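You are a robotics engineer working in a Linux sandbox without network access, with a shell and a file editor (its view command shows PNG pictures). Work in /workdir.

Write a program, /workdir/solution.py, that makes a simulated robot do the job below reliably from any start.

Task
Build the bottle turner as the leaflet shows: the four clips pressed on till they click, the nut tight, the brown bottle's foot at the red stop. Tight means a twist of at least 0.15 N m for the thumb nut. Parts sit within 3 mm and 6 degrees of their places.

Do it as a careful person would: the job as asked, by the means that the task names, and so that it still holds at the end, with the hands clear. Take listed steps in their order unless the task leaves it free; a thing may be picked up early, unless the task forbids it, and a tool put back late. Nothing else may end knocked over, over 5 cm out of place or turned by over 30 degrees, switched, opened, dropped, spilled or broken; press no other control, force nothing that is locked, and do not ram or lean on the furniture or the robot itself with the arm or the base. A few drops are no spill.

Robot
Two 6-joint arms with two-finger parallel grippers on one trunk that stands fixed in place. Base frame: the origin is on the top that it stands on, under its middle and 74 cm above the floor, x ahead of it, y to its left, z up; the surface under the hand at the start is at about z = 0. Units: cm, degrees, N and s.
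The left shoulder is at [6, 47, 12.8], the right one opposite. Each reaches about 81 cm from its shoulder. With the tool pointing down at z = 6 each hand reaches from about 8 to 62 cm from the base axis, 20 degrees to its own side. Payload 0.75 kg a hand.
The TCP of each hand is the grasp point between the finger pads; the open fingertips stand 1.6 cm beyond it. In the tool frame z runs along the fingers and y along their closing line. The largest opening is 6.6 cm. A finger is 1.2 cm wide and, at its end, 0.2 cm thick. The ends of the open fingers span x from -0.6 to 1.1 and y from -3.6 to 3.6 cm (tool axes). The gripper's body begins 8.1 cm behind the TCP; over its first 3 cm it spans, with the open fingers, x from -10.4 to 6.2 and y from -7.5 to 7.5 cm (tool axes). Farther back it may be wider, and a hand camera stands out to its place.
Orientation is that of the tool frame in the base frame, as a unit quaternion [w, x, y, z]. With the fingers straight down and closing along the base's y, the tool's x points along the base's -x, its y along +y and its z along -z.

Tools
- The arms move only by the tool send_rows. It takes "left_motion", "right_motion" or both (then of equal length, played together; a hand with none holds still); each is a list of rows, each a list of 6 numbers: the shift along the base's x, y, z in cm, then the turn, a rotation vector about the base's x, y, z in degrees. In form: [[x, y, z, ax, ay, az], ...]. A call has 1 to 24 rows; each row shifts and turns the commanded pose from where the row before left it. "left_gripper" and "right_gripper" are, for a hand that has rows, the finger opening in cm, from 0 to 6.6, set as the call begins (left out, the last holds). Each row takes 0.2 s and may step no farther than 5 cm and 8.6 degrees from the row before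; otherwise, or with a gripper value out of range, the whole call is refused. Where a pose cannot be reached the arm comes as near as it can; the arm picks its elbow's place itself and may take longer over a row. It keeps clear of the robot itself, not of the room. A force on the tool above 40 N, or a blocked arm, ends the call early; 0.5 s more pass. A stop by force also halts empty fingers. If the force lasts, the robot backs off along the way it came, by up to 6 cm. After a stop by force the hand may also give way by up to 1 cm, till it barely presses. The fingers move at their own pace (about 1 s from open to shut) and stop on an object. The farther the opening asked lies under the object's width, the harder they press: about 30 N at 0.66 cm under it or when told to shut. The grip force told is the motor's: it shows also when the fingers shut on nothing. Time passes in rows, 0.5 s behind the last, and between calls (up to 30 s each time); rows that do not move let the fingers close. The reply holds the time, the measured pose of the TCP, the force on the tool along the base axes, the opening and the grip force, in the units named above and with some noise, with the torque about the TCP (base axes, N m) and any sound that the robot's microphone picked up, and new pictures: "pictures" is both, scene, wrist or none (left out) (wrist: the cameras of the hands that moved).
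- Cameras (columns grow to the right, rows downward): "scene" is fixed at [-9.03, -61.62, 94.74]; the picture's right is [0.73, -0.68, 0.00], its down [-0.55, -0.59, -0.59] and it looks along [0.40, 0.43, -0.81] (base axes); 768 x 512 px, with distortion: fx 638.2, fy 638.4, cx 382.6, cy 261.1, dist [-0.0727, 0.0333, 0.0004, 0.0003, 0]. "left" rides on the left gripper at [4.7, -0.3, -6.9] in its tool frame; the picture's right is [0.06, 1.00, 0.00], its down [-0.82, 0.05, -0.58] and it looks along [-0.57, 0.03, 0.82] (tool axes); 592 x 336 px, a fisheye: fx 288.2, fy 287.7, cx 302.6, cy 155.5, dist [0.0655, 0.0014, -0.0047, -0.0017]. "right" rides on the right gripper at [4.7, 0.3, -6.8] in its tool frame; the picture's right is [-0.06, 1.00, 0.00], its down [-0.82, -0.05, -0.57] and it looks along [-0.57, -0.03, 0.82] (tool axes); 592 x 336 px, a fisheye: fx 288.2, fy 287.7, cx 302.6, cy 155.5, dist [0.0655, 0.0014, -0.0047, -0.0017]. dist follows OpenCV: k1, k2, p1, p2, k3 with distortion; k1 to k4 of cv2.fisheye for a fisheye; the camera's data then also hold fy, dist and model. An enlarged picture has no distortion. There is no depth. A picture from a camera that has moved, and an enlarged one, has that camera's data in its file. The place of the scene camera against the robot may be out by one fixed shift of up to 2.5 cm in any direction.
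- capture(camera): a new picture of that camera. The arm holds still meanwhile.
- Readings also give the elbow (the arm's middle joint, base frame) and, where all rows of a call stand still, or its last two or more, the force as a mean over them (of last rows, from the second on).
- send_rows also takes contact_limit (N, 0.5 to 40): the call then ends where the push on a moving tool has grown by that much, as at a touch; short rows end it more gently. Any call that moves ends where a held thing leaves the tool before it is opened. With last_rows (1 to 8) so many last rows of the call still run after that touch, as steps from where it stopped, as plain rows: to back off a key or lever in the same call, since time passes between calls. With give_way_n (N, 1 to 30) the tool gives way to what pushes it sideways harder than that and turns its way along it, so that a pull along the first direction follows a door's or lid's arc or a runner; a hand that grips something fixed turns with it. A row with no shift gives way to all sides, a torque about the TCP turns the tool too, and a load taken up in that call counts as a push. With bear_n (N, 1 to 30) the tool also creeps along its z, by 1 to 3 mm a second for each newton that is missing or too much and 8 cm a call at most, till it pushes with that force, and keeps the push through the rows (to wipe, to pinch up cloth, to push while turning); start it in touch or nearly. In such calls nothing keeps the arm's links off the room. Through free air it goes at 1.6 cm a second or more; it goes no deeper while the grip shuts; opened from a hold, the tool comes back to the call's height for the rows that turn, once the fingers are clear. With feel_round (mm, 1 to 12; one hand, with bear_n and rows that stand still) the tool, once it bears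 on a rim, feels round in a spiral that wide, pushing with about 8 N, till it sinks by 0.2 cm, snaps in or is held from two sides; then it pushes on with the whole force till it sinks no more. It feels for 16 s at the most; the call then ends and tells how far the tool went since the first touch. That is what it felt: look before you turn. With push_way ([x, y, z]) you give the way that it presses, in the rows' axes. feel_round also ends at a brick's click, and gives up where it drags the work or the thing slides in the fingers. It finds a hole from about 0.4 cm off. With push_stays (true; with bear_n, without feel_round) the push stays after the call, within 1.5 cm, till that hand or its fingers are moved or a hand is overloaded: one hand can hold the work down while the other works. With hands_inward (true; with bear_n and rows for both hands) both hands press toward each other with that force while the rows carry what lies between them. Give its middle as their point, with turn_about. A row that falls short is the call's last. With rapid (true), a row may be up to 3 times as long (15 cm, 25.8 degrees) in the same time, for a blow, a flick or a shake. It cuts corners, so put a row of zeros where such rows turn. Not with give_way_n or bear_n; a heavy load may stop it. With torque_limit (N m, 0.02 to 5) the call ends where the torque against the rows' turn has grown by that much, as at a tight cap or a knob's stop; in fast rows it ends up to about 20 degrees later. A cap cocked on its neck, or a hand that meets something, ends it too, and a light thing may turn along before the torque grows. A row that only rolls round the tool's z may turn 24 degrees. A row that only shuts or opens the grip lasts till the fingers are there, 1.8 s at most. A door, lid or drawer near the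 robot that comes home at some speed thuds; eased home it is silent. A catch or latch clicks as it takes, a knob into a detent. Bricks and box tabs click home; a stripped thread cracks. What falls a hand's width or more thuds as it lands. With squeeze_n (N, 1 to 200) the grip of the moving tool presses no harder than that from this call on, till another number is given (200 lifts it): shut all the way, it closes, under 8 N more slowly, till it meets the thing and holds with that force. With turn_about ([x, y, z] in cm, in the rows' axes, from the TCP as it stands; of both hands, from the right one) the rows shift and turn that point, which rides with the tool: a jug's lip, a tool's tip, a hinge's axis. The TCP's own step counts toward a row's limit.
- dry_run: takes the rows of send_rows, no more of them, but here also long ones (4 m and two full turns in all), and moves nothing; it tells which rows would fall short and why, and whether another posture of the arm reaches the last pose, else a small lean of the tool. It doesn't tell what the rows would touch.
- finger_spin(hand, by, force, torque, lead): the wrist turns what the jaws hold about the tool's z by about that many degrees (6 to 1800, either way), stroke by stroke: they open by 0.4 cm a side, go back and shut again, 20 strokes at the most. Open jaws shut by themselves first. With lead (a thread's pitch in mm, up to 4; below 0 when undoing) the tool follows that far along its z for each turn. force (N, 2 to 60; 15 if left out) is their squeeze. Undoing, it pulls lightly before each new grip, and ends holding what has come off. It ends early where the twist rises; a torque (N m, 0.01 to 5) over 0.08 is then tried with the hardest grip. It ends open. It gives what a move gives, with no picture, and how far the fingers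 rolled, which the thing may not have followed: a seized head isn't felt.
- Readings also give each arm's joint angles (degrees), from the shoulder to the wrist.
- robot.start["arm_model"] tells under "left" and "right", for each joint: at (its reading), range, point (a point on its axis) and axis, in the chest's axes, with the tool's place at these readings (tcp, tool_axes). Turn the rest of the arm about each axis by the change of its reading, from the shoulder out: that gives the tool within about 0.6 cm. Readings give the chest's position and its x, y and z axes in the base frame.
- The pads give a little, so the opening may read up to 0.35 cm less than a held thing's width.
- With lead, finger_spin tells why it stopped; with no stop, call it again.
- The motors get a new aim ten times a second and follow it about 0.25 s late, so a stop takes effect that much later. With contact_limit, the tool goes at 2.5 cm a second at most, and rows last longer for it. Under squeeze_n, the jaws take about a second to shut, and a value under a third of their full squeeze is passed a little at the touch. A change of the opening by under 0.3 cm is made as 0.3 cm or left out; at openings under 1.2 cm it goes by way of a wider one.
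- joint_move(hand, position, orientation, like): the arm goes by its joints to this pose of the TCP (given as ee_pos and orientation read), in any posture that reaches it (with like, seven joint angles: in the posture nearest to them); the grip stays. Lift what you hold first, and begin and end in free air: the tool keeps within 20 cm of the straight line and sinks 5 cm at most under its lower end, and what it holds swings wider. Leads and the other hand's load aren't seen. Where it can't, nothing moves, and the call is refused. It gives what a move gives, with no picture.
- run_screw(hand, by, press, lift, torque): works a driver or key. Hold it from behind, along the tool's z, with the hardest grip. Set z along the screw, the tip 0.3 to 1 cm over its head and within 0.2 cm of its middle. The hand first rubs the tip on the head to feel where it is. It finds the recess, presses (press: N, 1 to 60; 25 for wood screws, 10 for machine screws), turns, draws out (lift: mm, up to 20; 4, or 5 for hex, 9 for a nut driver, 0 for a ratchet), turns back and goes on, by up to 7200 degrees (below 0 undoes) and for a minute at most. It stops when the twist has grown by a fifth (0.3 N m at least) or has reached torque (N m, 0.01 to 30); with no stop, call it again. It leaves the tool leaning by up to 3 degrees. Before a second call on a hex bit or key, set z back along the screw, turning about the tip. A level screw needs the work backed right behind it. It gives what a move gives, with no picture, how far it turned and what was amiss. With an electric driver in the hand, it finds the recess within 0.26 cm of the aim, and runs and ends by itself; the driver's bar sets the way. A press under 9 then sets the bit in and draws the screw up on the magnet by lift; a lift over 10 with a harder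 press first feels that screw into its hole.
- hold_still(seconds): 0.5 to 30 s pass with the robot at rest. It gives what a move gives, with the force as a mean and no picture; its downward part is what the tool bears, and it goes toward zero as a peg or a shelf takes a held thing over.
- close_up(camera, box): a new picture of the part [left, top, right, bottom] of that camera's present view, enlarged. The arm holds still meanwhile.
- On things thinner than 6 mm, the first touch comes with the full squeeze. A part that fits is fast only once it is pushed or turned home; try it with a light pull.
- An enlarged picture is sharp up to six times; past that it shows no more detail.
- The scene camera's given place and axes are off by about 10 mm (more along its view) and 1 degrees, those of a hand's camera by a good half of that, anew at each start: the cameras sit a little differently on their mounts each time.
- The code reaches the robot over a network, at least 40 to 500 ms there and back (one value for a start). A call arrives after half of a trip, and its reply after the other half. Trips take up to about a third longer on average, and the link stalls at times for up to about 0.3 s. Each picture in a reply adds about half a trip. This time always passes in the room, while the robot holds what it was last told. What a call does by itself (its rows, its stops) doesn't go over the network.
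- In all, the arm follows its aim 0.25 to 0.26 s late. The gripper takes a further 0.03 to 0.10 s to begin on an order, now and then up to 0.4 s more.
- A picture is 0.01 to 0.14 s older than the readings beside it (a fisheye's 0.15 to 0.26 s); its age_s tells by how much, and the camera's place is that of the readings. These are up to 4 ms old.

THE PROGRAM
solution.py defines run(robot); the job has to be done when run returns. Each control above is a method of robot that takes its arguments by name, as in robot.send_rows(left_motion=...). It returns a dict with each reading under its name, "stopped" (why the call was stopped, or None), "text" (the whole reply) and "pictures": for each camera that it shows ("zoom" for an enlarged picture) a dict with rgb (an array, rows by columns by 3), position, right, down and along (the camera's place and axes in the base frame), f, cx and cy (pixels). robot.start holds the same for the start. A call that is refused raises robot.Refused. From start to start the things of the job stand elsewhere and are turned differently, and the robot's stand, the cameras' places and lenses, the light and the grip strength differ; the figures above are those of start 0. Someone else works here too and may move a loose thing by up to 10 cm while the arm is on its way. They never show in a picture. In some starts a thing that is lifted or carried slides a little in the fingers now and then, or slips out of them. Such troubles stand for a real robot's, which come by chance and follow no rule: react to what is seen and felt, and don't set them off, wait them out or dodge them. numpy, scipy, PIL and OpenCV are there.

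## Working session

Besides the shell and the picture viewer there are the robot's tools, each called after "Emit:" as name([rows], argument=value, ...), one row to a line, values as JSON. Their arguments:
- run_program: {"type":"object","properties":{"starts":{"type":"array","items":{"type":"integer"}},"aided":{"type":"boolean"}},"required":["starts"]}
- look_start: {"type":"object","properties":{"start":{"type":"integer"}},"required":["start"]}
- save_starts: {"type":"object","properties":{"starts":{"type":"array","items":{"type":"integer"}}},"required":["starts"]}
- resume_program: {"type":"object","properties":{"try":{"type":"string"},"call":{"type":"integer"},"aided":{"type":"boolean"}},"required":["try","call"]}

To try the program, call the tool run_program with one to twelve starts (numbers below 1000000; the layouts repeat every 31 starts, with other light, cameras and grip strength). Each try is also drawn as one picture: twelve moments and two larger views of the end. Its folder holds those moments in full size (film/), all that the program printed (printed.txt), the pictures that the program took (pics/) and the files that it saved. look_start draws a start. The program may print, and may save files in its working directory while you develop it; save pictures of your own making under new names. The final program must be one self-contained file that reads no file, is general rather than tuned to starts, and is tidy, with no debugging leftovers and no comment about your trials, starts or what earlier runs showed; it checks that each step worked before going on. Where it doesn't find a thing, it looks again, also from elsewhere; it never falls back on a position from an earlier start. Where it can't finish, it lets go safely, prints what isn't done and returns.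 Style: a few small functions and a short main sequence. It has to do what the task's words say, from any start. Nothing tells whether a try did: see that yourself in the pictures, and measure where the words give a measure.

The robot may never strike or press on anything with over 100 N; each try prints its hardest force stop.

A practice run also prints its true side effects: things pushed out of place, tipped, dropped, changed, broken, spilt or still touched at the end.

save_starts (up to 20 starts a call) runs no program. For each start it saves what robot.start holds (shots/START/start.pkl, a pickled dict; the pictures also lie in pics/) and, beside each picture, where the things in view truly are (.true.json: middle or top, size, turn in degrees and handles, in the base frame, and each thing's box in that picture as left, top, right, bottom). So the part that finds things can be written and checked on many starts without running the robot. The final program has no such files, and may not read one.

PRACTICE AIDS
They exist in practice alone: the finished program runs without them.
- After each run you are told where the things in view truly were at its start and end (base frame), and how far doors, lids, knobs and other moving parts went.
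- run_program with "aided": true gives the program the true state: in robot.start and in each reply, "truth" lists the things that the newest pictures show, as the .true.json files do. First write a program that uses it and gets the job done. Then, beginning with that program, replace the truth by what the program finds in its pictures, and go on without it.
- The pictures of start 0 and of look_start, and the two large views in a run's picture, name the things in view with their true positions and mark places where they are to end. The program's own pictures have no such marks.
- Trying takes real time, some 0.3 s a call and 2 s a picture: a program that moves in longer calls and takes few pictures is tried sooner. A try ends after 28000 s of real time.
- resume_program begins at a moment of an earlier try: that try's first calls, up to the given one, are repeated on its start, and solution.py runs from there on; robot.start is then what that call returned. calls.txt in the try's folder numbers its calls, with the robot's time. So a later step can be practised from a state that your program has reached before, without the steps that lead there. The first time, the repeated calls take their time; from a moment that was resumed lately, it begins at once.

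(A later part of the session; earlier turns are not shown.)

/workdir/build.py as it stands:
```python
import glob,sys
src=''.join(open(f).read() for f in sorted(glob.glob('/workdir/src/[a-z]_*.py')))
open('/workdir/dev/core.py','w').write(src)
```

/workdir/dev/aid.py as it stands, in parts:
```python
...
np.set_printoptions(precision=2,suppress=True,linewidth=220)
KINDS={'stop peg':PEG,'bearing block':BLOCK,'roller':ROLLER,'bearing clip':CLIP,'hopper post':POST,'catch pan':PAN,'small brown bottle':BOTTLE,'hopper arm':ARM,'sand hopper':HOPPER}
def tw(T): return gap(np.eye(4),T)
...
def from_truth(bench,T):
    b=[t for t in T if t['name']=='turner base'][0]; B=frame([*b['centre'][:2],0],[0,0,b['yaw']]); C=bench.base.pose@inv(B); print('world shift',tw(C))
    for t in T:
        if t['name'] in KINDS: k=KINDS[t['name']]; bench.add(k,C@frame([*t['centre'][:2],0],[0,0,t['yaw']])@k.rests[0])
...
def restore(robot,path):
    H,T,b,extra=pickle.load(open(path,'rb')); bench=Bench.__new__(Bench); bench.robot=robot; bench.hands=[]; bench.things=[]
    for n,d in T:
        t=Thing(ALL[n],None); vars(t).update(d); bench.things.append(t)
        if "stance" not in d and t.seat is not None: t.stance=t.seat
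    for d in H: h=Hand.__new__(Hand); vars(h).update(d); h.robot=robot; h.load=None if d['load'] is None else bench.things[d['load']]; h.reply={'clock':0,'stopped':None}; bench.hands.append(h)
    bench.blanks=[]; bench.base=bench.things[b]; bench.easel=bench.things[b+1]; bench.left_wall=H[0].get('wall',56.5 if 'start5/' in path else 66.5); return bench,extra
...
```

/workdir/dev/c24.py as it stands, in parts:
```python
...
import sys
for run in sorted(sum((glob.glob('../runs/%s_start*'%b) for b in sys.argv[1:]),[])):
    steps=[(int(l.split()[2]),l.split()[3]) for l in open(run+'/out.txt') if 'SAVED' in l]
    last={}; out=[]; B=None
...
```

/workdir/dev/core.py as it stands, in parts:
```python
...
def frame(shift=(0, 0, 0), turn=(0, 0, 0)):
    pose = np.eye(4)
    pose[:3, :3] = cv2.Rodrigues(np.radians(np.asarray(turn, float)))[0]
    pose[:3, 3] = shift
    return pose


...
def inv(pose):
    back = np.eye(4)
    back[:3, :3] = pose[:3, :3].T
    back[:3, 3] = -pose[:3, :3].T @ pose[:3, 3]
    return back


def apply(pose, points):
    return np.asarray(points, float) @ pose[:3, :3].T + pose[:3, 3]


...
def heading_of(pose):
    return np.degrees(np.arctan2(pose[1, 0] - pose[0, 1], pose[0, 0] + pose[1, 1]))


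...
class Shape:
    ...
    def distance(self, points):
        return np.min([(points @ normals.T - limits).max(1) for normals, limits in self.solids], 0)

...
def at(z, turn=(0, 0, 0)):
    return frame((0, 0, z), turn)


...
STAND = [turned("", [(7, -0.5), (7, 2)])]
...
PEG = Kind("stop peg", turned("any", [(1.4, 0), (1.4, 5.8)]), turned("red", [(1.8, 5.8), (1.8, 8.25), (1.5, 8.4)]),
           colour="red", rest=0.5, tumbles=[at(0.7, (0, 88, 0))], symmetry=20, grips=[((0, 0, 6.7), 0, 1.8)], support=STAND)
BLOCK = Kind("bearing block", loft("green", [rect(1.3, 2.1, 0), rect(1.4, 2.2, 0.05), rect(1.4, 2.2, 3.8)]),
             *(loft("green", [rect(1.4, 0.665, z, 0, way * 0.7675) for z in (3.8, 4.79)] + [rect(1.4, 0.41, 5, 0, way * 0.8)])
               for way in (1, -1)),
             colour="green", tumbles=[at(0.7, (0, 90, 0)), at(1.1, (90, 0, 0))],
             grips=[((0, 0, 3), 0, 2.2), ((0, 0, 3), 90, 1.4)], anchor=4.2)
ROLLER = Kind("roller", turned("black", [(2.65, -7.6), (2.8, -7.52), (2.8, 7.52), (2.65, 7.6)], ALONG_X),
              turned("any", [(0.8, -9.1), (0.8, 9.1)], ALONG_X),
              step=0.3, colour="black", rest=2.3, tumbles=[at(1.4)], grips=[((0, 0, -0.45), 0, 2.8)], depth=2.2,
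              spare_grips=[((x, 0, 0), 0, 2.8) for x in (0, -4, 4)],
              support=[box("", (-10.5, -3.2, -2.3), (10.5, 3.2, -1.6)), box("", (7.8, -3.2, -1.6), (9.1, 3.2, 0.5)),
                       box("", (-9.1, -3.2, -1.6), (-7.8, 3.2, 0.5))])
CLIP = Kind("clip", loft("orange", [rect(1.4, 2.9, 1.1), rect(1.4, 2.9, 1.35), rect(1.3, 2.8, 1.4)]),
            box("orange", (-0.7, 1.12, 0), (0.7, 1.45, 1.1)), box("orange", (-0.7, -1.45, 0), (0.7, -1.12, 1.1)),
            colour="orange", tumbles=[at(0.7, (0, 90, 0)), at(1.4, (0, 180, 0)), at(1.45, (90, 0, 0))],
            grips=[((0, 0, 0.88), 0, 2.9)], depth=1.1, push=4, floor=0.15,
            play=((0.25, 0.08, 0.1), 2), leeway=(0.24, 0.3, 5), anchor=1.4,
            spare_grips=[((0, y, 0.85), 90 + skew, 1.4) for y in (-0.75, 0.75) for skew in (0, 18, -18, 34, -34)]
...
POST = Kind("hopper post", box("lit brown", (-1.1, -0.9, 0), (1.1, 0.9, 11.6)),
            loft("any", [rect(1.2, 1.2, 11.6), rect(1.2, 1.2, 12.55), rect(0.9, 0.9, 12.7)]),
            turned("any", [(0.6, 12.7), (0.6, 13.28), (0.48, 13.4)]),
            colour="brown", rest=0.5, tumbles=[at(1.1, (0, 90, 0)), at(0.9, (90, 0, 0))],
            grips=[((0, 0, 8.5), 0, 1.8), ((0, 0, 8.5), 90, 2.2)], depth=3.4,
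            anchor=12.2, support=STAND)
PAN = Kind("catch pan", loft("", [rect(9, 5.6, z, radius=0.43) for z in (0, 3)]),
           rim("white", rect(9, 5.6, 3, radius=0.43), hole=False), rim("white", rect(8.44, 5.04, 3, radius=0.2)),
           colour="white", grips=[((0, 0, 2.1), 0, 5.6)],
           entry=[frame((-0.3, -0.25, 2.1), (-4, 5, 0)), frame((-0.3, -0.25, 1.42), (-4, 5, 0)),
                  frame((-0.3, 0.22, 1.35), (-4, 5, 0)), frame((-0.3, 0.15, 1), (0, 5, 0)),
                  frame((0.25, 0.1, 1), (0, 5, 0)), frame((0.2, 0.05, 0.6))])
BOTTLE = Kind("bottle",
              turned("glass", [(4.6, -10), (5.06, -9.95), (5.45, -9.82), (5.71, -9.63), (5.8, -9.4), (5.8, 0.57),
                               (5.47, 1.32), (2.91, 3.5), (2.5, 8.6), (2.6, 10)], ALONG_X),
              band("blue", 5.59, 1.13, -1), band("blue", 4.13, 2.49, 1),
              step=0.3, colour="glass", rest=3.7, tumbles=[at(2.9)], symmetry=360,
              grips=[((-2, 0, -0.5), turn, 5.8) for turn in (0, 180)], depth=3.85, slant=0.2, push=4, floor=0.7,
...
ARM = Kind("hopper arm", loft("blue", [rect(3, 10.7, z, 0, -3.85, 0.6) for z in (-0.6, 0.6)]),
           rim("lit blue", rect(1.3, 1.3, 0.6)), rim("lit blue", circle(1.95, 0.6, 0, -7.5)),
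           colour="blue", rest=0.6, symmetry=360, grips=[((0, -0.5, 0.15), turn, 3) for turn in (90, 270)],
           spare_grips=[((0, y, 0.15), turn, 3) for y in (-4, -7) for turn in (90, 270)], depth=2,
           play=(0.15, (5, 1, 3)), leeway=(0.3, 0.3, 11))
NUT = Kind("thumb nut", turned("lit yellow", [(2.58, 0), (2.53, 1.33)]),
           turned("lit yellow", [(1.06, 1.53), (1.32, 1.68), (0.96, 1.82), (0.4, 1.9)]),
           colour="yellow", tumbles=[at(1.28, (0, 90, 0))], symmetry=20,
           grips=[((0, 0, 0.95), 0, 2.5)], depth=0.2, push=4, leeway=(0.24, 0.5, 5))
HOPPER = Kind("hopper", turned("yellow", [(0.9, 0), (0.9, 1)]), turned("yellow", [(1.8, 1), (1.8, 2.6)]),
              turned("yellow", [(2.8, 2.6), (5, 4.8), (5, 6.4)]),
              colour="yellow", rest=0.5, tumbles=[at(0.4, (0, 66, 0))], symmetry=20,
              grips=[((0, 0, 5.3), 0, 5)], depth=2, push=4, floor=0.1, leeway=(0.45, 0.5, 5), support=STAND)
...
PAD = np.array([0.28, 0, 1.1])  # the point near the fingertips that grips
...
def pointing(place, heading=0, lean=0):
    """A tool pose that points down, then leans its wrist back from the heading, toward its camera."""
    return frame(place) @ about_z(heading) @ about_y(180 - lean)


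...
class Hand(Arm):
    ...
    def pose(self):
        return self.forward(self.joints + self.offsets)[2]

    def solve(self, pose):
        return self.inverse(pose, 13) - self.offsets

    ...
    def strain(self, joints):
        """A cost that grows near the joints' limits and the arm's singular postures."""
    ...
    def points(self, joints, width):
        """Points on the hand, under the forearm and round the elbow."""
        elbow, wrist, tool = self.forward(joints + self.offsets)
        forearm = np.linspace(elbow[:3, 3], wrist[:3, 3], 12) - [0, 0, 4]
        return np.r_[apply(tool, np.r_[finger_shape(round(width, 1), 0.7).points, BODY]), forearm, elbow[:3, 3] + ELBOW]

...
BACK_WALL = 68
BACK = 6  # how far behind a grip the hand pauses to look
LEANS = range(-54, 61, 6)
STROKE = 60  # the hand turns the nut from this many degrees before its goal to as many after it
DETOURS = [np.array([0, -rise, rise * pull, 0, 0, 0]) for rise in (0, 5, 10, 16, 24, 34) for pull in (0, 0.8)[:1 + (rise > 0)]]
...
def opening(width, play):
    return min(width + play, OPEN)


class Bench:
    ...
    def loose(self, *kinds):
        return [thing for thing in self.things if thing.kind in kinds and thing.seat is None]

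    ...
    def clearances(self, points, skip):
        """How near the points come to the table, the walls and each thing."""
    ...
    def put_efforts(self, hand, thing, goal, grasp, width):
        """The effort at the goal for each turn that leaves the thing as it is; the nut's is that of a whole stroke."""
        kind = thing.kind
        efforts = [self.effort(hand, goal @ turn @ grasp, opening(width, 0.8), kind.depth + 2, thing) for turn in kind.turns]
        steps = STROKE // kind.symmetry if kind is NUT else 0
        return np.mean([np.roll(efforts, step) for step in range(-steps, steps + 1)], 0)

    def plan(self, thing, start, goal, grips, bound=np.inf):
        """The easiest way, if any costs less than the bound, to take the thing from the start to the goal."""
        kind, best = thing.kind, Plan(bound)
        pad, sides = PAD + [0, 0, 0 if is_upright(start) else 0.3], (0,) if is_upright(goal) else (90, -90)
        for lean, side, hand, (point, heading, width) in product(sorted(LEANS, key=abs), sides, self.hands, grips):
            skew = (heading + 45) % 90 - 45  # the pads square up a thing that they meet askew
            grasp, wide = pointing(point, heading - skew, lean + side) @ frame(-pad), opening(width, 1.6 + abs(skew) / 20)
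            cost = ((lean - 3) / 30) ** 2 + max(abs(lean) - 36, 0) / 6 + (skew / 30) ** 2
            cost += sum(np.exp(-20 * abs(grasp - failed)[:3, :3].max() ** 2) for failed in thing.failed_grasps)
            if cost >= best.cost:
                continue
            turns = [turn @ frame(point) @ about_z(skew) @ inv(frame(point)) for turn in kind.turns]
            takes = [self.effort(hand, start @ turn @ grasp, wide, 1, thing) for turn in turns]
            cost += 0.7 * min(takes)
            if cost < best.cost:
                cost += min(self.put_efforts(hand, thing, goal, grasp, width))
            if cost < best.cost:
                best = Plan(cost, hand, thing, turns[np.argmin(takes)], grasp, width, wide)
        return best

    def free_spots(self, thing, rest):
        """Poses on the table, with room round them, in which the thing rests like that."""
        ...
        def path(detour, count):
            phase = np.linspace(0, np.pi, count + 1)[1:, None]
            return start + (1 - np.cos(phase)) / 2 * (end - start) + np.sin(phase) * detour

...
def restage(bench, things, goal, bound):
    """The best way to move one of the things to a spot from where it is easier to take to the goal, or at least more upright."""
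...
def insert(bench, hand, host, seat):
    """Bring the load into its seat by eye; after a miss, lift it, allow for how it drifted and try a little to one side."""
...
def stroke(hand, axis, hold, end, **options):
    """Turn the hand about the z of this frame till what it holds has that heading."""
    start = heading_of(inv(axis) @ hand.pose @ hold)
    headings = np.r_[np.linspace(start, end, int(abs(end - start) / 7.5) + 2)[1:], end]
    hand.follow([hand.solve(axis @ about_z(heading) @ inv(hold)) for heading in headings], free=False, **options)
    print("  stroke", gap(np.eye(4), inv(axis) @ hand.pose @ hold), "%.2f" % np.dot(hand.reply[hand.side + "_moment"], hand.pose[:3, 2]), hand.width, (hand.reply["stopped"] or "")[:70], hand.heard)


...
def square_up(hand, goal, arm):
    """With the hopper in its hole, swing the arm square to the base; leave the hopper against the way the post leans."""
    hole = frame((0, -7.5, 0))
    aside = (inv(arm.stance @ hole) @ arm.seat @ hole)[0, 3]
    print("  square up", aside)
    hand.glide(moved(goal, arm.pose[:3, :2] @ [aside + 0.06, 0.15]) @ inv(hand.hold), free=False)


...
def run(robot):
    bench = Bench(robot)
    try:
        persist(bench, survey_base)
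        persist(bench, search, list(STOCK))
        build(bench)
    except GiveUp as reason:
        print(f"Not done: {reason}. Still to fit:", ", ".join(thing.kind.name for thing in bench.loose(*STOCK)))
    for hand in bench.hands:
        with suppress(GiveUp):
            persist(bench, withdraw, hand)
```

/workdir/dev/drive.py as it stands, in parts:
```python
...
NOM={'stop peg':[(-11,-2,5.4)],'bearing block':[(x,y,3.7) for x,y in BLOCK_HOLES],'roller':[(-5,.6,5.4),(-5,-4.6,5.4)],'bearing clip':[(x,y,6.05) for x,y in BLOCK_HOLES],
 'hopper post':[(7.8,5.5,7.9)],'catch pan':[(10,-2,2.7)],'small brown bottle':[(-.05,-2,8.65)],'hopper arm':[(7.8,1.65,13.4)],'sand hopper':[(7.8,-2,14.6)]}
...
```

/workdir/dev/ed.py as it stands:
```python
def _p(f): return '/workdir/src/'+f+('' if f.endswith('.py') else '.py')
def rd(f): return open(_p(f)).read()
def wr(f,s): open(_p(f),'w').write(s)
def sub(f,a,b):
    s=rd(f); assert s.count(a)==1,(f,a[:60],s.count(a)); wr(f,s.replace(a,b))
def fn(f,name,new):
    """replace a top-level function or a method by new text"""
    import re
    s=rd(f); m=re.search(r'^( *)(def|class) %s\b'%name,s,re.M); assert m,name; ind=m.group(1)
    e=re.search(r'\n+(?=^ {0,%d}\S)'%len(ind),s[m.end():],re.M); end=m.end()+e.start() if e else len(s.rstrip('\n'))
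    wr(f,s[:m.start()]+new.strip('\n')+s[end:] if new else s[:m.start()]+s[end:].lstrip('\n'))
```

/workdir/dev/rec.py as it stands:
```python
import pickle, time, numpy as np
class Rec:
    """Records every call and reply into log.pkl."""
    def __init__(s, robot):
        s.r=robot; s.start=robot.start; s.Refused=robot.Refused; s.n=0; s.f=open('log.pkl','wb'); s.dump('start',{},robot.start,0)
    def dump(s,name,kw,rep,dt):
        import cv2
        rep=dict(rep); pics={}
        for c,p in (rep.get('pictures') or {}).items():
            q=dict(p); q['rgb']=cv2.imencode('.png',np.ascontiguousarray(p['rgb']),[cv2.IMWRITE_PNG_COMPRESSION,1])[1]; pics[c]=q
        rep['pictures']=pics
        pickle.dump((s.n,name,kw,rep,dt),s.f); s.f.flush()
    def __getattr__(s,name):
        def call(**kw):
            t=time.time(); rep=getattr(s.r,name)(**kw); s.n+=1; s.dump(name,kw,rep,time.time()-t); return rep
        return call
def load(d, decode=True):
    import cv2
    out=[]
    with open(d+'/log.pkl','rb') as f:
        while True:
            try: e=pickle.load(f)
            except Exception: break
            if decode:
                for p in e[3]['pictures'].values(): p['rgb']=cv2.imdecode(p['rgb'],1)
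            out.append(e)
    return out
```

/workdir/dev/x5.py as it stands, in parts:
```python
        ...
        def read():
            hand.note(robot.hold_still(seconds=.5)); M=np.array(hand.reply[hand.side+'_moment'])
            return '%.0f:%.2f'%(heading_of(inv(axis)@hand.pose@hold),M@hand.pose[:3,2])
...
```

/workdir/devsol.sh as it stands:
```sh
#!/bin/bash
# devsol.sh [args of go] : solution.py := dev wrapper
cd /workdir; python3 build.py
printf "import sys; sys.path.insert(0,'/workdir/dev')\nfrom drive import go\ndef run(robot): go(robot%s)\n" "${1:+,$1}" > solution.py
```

```bash
cd /workdir/dev; cat > c25.py <<'EOF'
"""end offsets from the last truth, unrounded in the base frame"""
from aid import *
from rec import load
import sys
from drive import NOM
rows={}
for run in sorted(sum((glob.glob('../runs/%s_start*'%b) for b in sys.argv[1:]),[])):
    if 'Not done' in open(run+'/out.txt').read(): continue
    T=[e[3]['truth'] for e in load(run) if isinstance(e[3],dict) and e[3].get('truth')][-1]
    b=[t for t in T if t['name']=='turner base'][0]
    P={}
    for t in T: P.setdefault(t['name'],[]).append(t)
    # the base's yaw from all that stands in it
    def offs(yaw):
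        B=frame([*b['centre'][:2],0],[0,0,yaw]); return {k:[(min((apply(inv(B),t['centre'])-n for n in NOM[k]),key=np.linalg.norm)*10,t) for t in v] for k,v in P.items() if k in NOM}
    yaw=min(b['yaw']+np.linspace(-.5,.5,11),key=lambda y:sum(d[1]**2 for k in('stop peg','catch pan') for d,t in offs(y).get(k,[]))+(np.mean([d[1] for d,t in offs(y)['bearing block'] if apply(inv(frame([*b['centre'][:2],0],[0,0,y])),t['centre'])[0]<0] or [0]))**2*2)
    O=offs(yaw)
    for k,v in O.items():
        for d,t in v: rows.setdefault(k,[]).append(d)
    for d,c in O['bearing clip']:
        e,bl=min(O['bearing block'],key=lambda x:np.linalg.norm(np.subtract(x[1]['centre'],c['centre'])))
        rows.setdefault('clip-block t0' if bl['tilt']<1 else 'clip-block tilted',[]).append(d-e)
        if bl['tilt']>=4: rows.setdefault('clip t4',[]).append(abs(d))
    if 'sand hopper' in O and 'hopper arm' in O: rows.setdefault('hopper-arm',[]).append(O['sand hopper'][0][0]-O['hopper arm'][0][0])
for k,v in rows.items(): v=np.array(v); print('%-20s %3d'%(k,len(v)),v.mean(0),v.std(0),'>3: %.2f'%np.mean(np.linalg.norm(v,axis=1)>3))
EOF
python3 c25.py 058 062 066; python3 c25.py 049 054 055 | grep hopper
```

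```text
bearing block        116 [-0.03 -0.01  0.22] [0.38 0.8  0.42] >3: 0.00
roller                58 [ 0.74  0.02 -0.  ] [0.9  1.52 0.  ] >3: 0.00
small brown bottle    29 [ 0.01  0.1  -0.05] [0.78 0.44 0.5 ] >3: 0.00
stop peg              29 [-0.29  0.03 -0.  ] [0.42 0.33 0.  ] >3: 0.00
hopper post           29 [-0.06 -1.05 -0.  ] [0.49 0.53 0.  ] >3: 0.00
hopper arm            29 [-0.23 -1.91 -1.  ] [0.41 0.46 0.  ] >3: 0.00
sand hopper           29 [-0.56 -1.81 -1.  ] [0.55 0.6  0.  ] >3: 0.10
catch pan             29 [-0.35  0.16 -0.  ] [0.58 0.7  0.  ] >3: 0.00
bearing clip          87 [-0.04  0.21 -0.19] [0.41 1.71 0.46] >3: 0.13
clip-block tilted     46 [-0.07  0.25 -0.46] [0.37 1.36 0.2 ] >3: 0.00
clip-block t0         41 [-0.02  0.   -0.5 ] [0.15 0.02 0.  ] >3: 0.00
hopper-arm            29 [-0.33  0.1   0.  ] [0.52 0.43 0.  ] >3: 0.00
clip t4               22 [0.45 2.64 0.5 ] [0.29 0.48 0.  ] >3: 0.32
hopper post           36 [-0.13 -0.97 -0.  ] [0.44 0.56 0.  ] >3: 0.00
hopper arm            36 [-0.62 -1.87 -0.97] [0.77 0.5  0.16] >3: 0.11
sand hopper           36 [-1.26 -1.81 -1.  ] [1.17 0.63 0.  ] >3: 0.22
hopper-arm            36 [-0.64  0.06 -0.03] [0.68 0.48 0.16] >3: 0.00
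```

```bash
cd /workdir/dev; nproc; cat > c26.py <<'EOF'
"""share of dropped poses for which a plan exists"""
from aid import *
from multiprocessing import Pool
import sys,collections
STEP={2:(BLOCK,lambda b:frame((3.4,.6,1.2))),6:(PEG,lambda b:frame((-11,-2,1.2))),7:(ROLLER,lambda b:frame((-5,.6,5.4))),9:(CLIP,lambda b:frame((-13.4,-4.6,5.4))),
 13:(PAN,lambda b:frame((10,-2,1.2))),14:(POST,lambda b:frame((7.8,5.5,1.2))),15:(BOTTLE,lambda b:frame((0,-2,8.65))),16:(ARM,lambda b:frame((7.8,5.5,13.4))),
 17:(NUT,lambda b:frame((7.8,5.5,14.5))),19:(HOPPER,lambda b:frame((7.8,-2,11.4)))}
def job(a):
    run,step,seed=a; rng=np.random.default_rng(seed)
    n=[l.split()[2] for l in open(run+'/out.txt') if 'SAVED' in l and l.split()[3]==str(step)][0]
    bench,_=restore(None,run+'/state_%s.pkl'%n); kind,seat=STEP[step]; goal=bench.base.pose@seat(bench)
    things=[t for t in bench.loose(kind) if t.pose is not None]; th=things[rng.integers(len(things))]; p=th.pose[:2,3]
    rests=kind.rests[bool(kind.support):]
    for _ in range(500):
        k=rng.integers(len(rests)); h=heading_of(th.pose)+rng.normal()*12 if kind in(ROLLER,BOTTLE) else rng.uniform(0,360)
        P=frame((*(p+rng.normal(size=2)*(5 if kind.support else 3)),0),(0,0,h))@rests[k]; pts=apply(P,kind.shape.points[::3])
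        if bench.clearances(pts,th)[1:].min()>-.05: break
    else: return None
    th.pose=P; th.fallen=True
    plan=bench.plan(th,P,goal,kind.grips); ok=bool(plan.hand) or bool(restage(bench,[th],goal,np.inf))
    near=min([(t.kind.shape.distance(apply(inv(t.pose),pts)).min(),t.kind.name) for t in bench.things if t.pose is not None and t is not th]+[(t.kind.support.shape.distance(apply(inv(t.home),pts)).min(),'sup '+t.kind.name) for t in bench.things if t.home is not None])
    return kind.name,k,ok,near,a
if __name__=='__main__':
    runs=[r for r in sorted(glob.glob('../runs/066_start*')) if '336' not in r]
    steps=[int(s) for s in sys.argv[2:]] or list(STEP)
    jobs=[(r,s,1000*i+j) for i,r in enumerate(runs) for s in steps for j in range(int(sys.argv[1]))]
    R=[r for r in Pool(4).map(job,jobs,1) if r]
    C=collections.defaultdict(list)
    for name,k,ok,near,a in R: C[name,k].append((ok,near,a))
    for key,v in sorted(C.items()): print(key,'%d/%d'%(sum(x[0] for x in v),len(v)),['%s %.1f'%(x[1][1],x[1][0]) for x in v if not x[0]][:8])
    pickle.dump(R,open('../tmp/c26.pkl','wb'))
EOF
export OMP_NUM_THREADS=1 OPENBLAS_NUM_THREADS=1; time timeout 560 python3 c26.py 2
```

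```text
2
('bearing block', np.int64(0)) 10/10 []
('bearing block', np.int64(1)) 8/8 []
('bearing block', np.int64(2)) 3/4 ['clip 0.4']
('bottle', np.int64(0)) 18/22 ['sup bottle 3.6', 'sup bottle 1.2', 'sup bottle 0.3', 'sup bottle 2.0']
('catch pan', np.int64(0)) 21/22 ['base 0.2']
('clip', np.int64(0)) 5/5 []
('clip', np.int64(1)) 4/5 ['pedestal 1.1']
('clip', np.int64(2)) 9/9 []
('clip', np.int64(3)) 3/3 []
('hopper', np.int64(0)) 22/22 []
('hopper arm', np.int64(0)) 21/22 ['thumb nut 0.6']
('hopper post', np.int64(0)) 8/11 ['sup hopper post 0.3', 'hopper arm -0.0', 'hopper arm -0.0']
('hopper post', np.int64(1)) 10/11 ['sup hopper 0.2']
('roller', np.int64(0)) 20/22 ['sup roller 1.3', 'easel 0.5']
('stop peg', np.int64(0)) 21/22 ['hopper arm 0.3']
('thumb nut', np.int64(0)) 11/11 []
('thumb nut', np.int64(1)) 5/11 ['sup hopper 4.0', 'pedestal 0.3', 'pedestal 0.1', 'pedestal 3.7', 'pedestal 2.4', 'pedestal 6.3']
real	5m41.573s
user	11m13.092s
sys	0m0.187s
```

```bash
cd /workdir/dev; cat > c27.py <<'EOF'
from c26 import *
import c26
R=pickle.load(open('../tmp/c26.pkl','rb'))
def spy(bench,things,goal,bound):
    th=things[0]; kind=th.kind; best={}
    for hand in bench.hands:
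        for lean,side,(point,heading,width),turn in product(LEANS,(0,90,-90),kind.grips,kind.turns):
            pose=th.pose@turn@pointing(point,heading,lean+side)@frame(-PAD-[0,0,.3])
            if pose[2,2]>-.3: continue
            js=[hand.solve(e) for e in (pose,pose@at(-BACK))]
            s=sum(hand.strain(j) for j in js)
            if s==np.inf: continue
            g={}
            for j in js:
                pts=hand.points(j,opening(width,1.6)); 
                for nme,v in [('table',pts[:,2].min()),('back',BACK_WALL-pts[:,0].max()),('left',bench.left_wall-pts[:,1].max())]+[(t.kind.name,t.kind.shape.distance(apply(inv(t.pose),pts)).min()) for t in bench.things if t.pose is not None and t is not th]+[('sup',t.kind.support.shape.distance(apply(inv(t.home),pts)).min()) for t in bench.things if t.home is not None]: g[nme]=min(g.get(nme,9),v)
            w=min(g,key=g.get); best[(hand.side,lean+side,round(heading_of(turn)),heading)]=(round(g[w],2),w,round(s,1))
    print(kind.name,tw(th.pose)[:3],'axis',th.pose[:3,2 if kind not in (BOTTLE,ROLLER) else 0],sorted(best.items(),key=lambda x:-x[1][0])[:2],len(list(bench.free_spots(th,kind.rests[-1]))))
c26.restage=spy
for name,k,ok,near,a in R:
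    if not ok: job(a)
EOF
export OMP_NUM_THREADS=1 OPENBLAS_NUM_THREADS=1; time timeout 560 python3 c27.py | sed 's/np.float64//g'
```

```text
hopper post [ 30.28 -31.39   1.1 ] axis [-0.97 -0.24  0.  ] [(('right', -72, 180, 0), ((-0.24), 'hopper arm', (0.1))), (('right', -66, 180, 0), ((-0.24), 'hopper arm', (0.3)))] 17
thumb nut [ 31.99 -47.51   1.28] axis [-0.12  0.99  0.  ] [(('right', 90, 0, 0), ((1.13), 'table', (0.1))), (('right', -90, 180, 0), ((1.13), 'table', (0.1)))] 43
hopper post [ 30.53 -19.91   0.9 ] axis [ 0.1 -1.   0. ] [(('right', -72, 0, 90), ((-0.58), 'hopper', (0.1))), (('right', -78, 0, 90), ((-0.62), 'sup', (0.1)))] 20
bottle [ 62.04 -36.54   2.9 ] axis [ 0.14 -0.99  0.  ] [(('right', -6, 0, 180), ((-1.97), 'easel', (3.4))), (('right', 6, 0, 0), ((-2.03), 'back', (3.1)))] 8
thumb nut [ 13.6  -37.51   1.28] axis [1.  0.1 0. ] [(('right', -30, 180, 0), ((0.12), 'table', (1.8))), (('right', -36, -160, 0), ((0.09), 'table', (1.3)))] 48
bottle [ 61.8  -32.89   2.9 ] axis [ 0.18 -0.98  0.  ] [(('right', -6, 0, 0), ((-2.28), 'back', (3.9))), (('right', 12, 0, 180), ((-2.51), 'back', (2.8)))] 15
thumb nut [ 17.55 -42.65   1.28] axis [-0.47  0.88  0.  ] [(('right', -84, -140, 0), ((-0.58), 'pedestal', (0.1))), (('right', 108, 40, 0), ((-0.58), 'pedestal', (0.1)))] 55
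hopper arm [ 18.03 -38.01   0.6 ] axis [0. 0. 1.] [(('right', 54, 0, 270), ((-0.41), 'pedestal', (1.3))), (('right', 60, 0, 270), ((-0.41), 'table', (1.6)))] 29
thumb nut [ 23.09 -44.23   1.28] axis [-0.93 -0.37  0.  ] [(('right', -96, 180, 0), ((0.59), 'pedestal', (0.0))), (('right', -96, 160, 0), ((0.36), 'table', (0.0)))] 47
thumb nut [ 15.54 -34.51   1.28] axis [-0.54 -0.84  0.  ] [(('right', -108, 180, 0), ((0.99), 'table', (0.0))), (('right', -114, 180, 0), ((0.94), 'table', (0.0)))] 50
bearing block [23.43 29.47  1.1 ] axis [-0.94  0.33  0.  ] [(('left', -108, 0, 90), ((-0.01), 'clip', (0.0))), (('left', 108, 180, 90), ((-0.01), 'clip', (1.1)))] 12
catch pan [23.8 -1.9  0. ] axis [0. 0. 1.] [(('left', -6, 0, 0), ((-0.21), 'base', (0.1))), (('left', 0, 0, 0), ((-0.21), 'base', (0.0)))] 13
hopper post [ 29.59 -25.8    1.1 ] axis [-0.9  -0.43  0.  ] [(('right', -66, 180, 0), ((-0.04), 'hopper arm', (0.2))), (('right', -60, 180, 0), ((-0.04), 'hopper arm', (0.5)))] 17
thumb nut [ 18.55 -30.84   1.28] axis [ 0.47 -0.88  0.  ] [(('right', -96, 180, 0), ((1.08), 'table', (0.0))), (('right', 96, 0, 0), ((1.08), 'table', (0.2)))] 51
hopper post [ 28.08 -27.91   1.1 ] axis [-0.5  -0.86  0.  ] [(('right', -60, 180, 0), ((-0.23), 'hopper arm', (0.5))), (('right', -72, 180, 0), ((-0.24), 'hopper arm', (0.1)))] 31
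bottle [ 60.59 -35.66   2.9 ] axis [ 0.06 -1.    0.  ] [(('right', 12, 0, 0), ((-0.55), 'back', (2.1))), (('right', -6, 0, 180), ((-0.57), 'back', (0.7)))] 14
bottle [ 63.3  -32.39   2.9 ] axis [ 0.15 -0.99  0.  ] [] 14
stop peg [ 29.16 -23.66   0.7 ] axis [ 0.04 -1.    0.03] [(('right', 90, 0, 0), ((-0.43), 'hopper arm', (0.2))), (('right', 90, 20, 0), ((-0.43), 'hopper arm', (0.3)))] 26
roller [61.94 38.45  1.4 ] axis [0.29 0.96 0.  ] [(('left', 30, 0, 0), ((-1.2), 'easel', (0.2))), (('left', 24, 0, 0), ((-1.46), 'back', (0.2)))] 6
roller [49.77 27.18  1.4 ] axis [0.07 1.   0.  ] [(('left', 30, 180, 0), ((-0.56), 'easel', (0.1))), (('left', 36, 180, 0), ((-0.68), 'easel', (0.1)))] 7
clip [18.91 43.96  0.7 ] axis [ 0.23 -0.97  0.  ] [(('left', -36, 180, 0), ((-0.01), 'pedestal', (1.2))), (('left', -42, 180, 0), ((-0.17), 'pedestal', (1.0)))] 36
real	0m39.678s
user	0m39.388s
sys	0m0.101s
```

```bash
cd /workdir; cat > /tmp/e3.py <<'EOF'
import sys; sys.path.insert(0,'/workdir/dev')
from ed import *
sub('g_bench','''"""The effort at the goal for each turn that leaves the thing as it is; the nut's is that of a whole stroke."""''',
'''"""The effort at the goal for each turn that leaves the thing as it is; for the nut on its stud, that of a stroke."""''')
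sub('g_bench','''if kind is NUT else 0''','''if kind is NUT and goal[2, 3] > 3 else 0''')
sub('g_bench','''        for lean, side, hand, (point, heading, width) in product(sorted(LEANS, key=abs), sides, self.hands, grips):
''','''        for (play, cost), lean, side, hand, (point, heading, width) in product(PLAYS, LEANS, sides, self.hands, grips):
''')
sub('g_bench','''opening(width, 1.6 + abs(skew) / 20)
            cost = (''','''opening(width, play + abs(skew) / 20)
            cost += (''')
sub('g_bench','''LEANS = range(-54, 61, 6)
''','''LEANS = sorted(range(-54, 61, 6), key=abs)
PLAYS = (1.6, 0), (0.7, 10)  # how much wider than a thing the fingers open for it, and the cost of that
''')
sub('c_parts','''symmetry=20, grips=[((0, 0, 6.7), 0, 1.8)], support=STAND)''','''symmetry=20, grips=[((0, 0, 6.7), 0, 1.8)],
           spare_grips=[((0, 0, z), 0, 1.4) for z in (1.5, 4)], support=STAND)''')
sub('c_parts','''grips=[((0, 0, 8.5), 0, 1.8), ((0, 0, 8.5), 90, 2.2)], depth=3.4,
            anchor=12.2, support=STAND)''','''grips=[((0, 0, 8.5), 0, 1.8), ((0, 0, 8.5), 90, 2.2)], depth=3.4, anchor=12.2, support=STAND,
            spare_grips=[((0, 0, z), turn, width) for z in (2, 5) for turn, width in ((0, 1.8), (90, 2.2))])''')
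sub('i_work','''[aside + 0.06, 0.15]''','''[aside + 0.08, 0.3]''')
EOF
python3 /tmp/e3.py; python3 build.py; cd dev; cat > c28.py <<'EOF'
from c26 import *
R=pickle.load(open('../tmp/c26.pkl','rb'))
if __name__=='__main__':
    for r in Pool(2).map(job,[x[4] for x in R if not x[2]],1): print(r[:4])
EOF
export OMP_NUM_THREADS=1 OPENBLAS_NUM_THREADS=1; time timeout 570 python3 c28.py | sed 's/np.float64//g; s/np.int64//g'
```

```text
('hopper post', (0), True, ((0.27022985581174863), 'sup hopper post'))
('thumb nut', (1), True, ((4.045554090590301), 'sup hopper'))
('hopper post', (1), True, ((0.24901740780406412), 'sup hopper'))
('bottle', (0), False, ((3.6351675564846815), 'sup bottle'))
('thumb nut', (1), True, ((0.2784118261132882), 'pedestal'))
('bottle', (0), False, ((1.1585520265024556), 'sup bottle'))
('thumb nut', (1), False, ((0.05697127223757725), 'pedestal'))
('hopper arm', (0), False, ((0.6199999999999986), 'thumb nut'))
('thumb nut', (1), True, ((3.662952726809081), 'pedestal'))
('thumb nut', (1), True, ((2.3508515665370684), 'pedestal'))
('bearing block', (2), True, ((0.4282319555674512), 'clip'))
('catch pan', (0), False, ((0.15950562396233892), 'base'))
('hopper post', (0), True, ((-6.661338147750939e-16), 'hopper arm'))
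('thumb nut', (1), True, ((6.2540952139219375), 'pedestal'))
('hopper post', (0), True, ((-5.551115123125783e-16), 'hopper arm'))
('bottle', (0), False, ((0.2608205997645854), 'sup bottle'))
('bottle', (0), False, ((1.9576926684877378), 'sup bottle'))
('stop peg', (0), True, ((0.2988137358335692), 'hopper arm'))
('roller', (0), False, ((1.2825577093963458), 'sup roller'))
('roller', (0), True, ((0.4792497780477638), 'easel'))
('clip', (1), True, ((1.069229057053171), 'pedestal'))
real	1m14.117s
user	2m24.132s
sys	0m0.131s
```

```bash
cd /workdir
./devsol.sh "drops={341:{17:'lie',7:'lift'},342:{14:'lie',8:'lift'},343:{6:'lie',15:'lift'},344:{8:'lie',19:'lift'},345:{17:'lie',16:'lift'},346:{15:'lie',13:'lift'},347:{7:'lift',8:'lift',14:'lift'}}"
```

```text
(no output)
```

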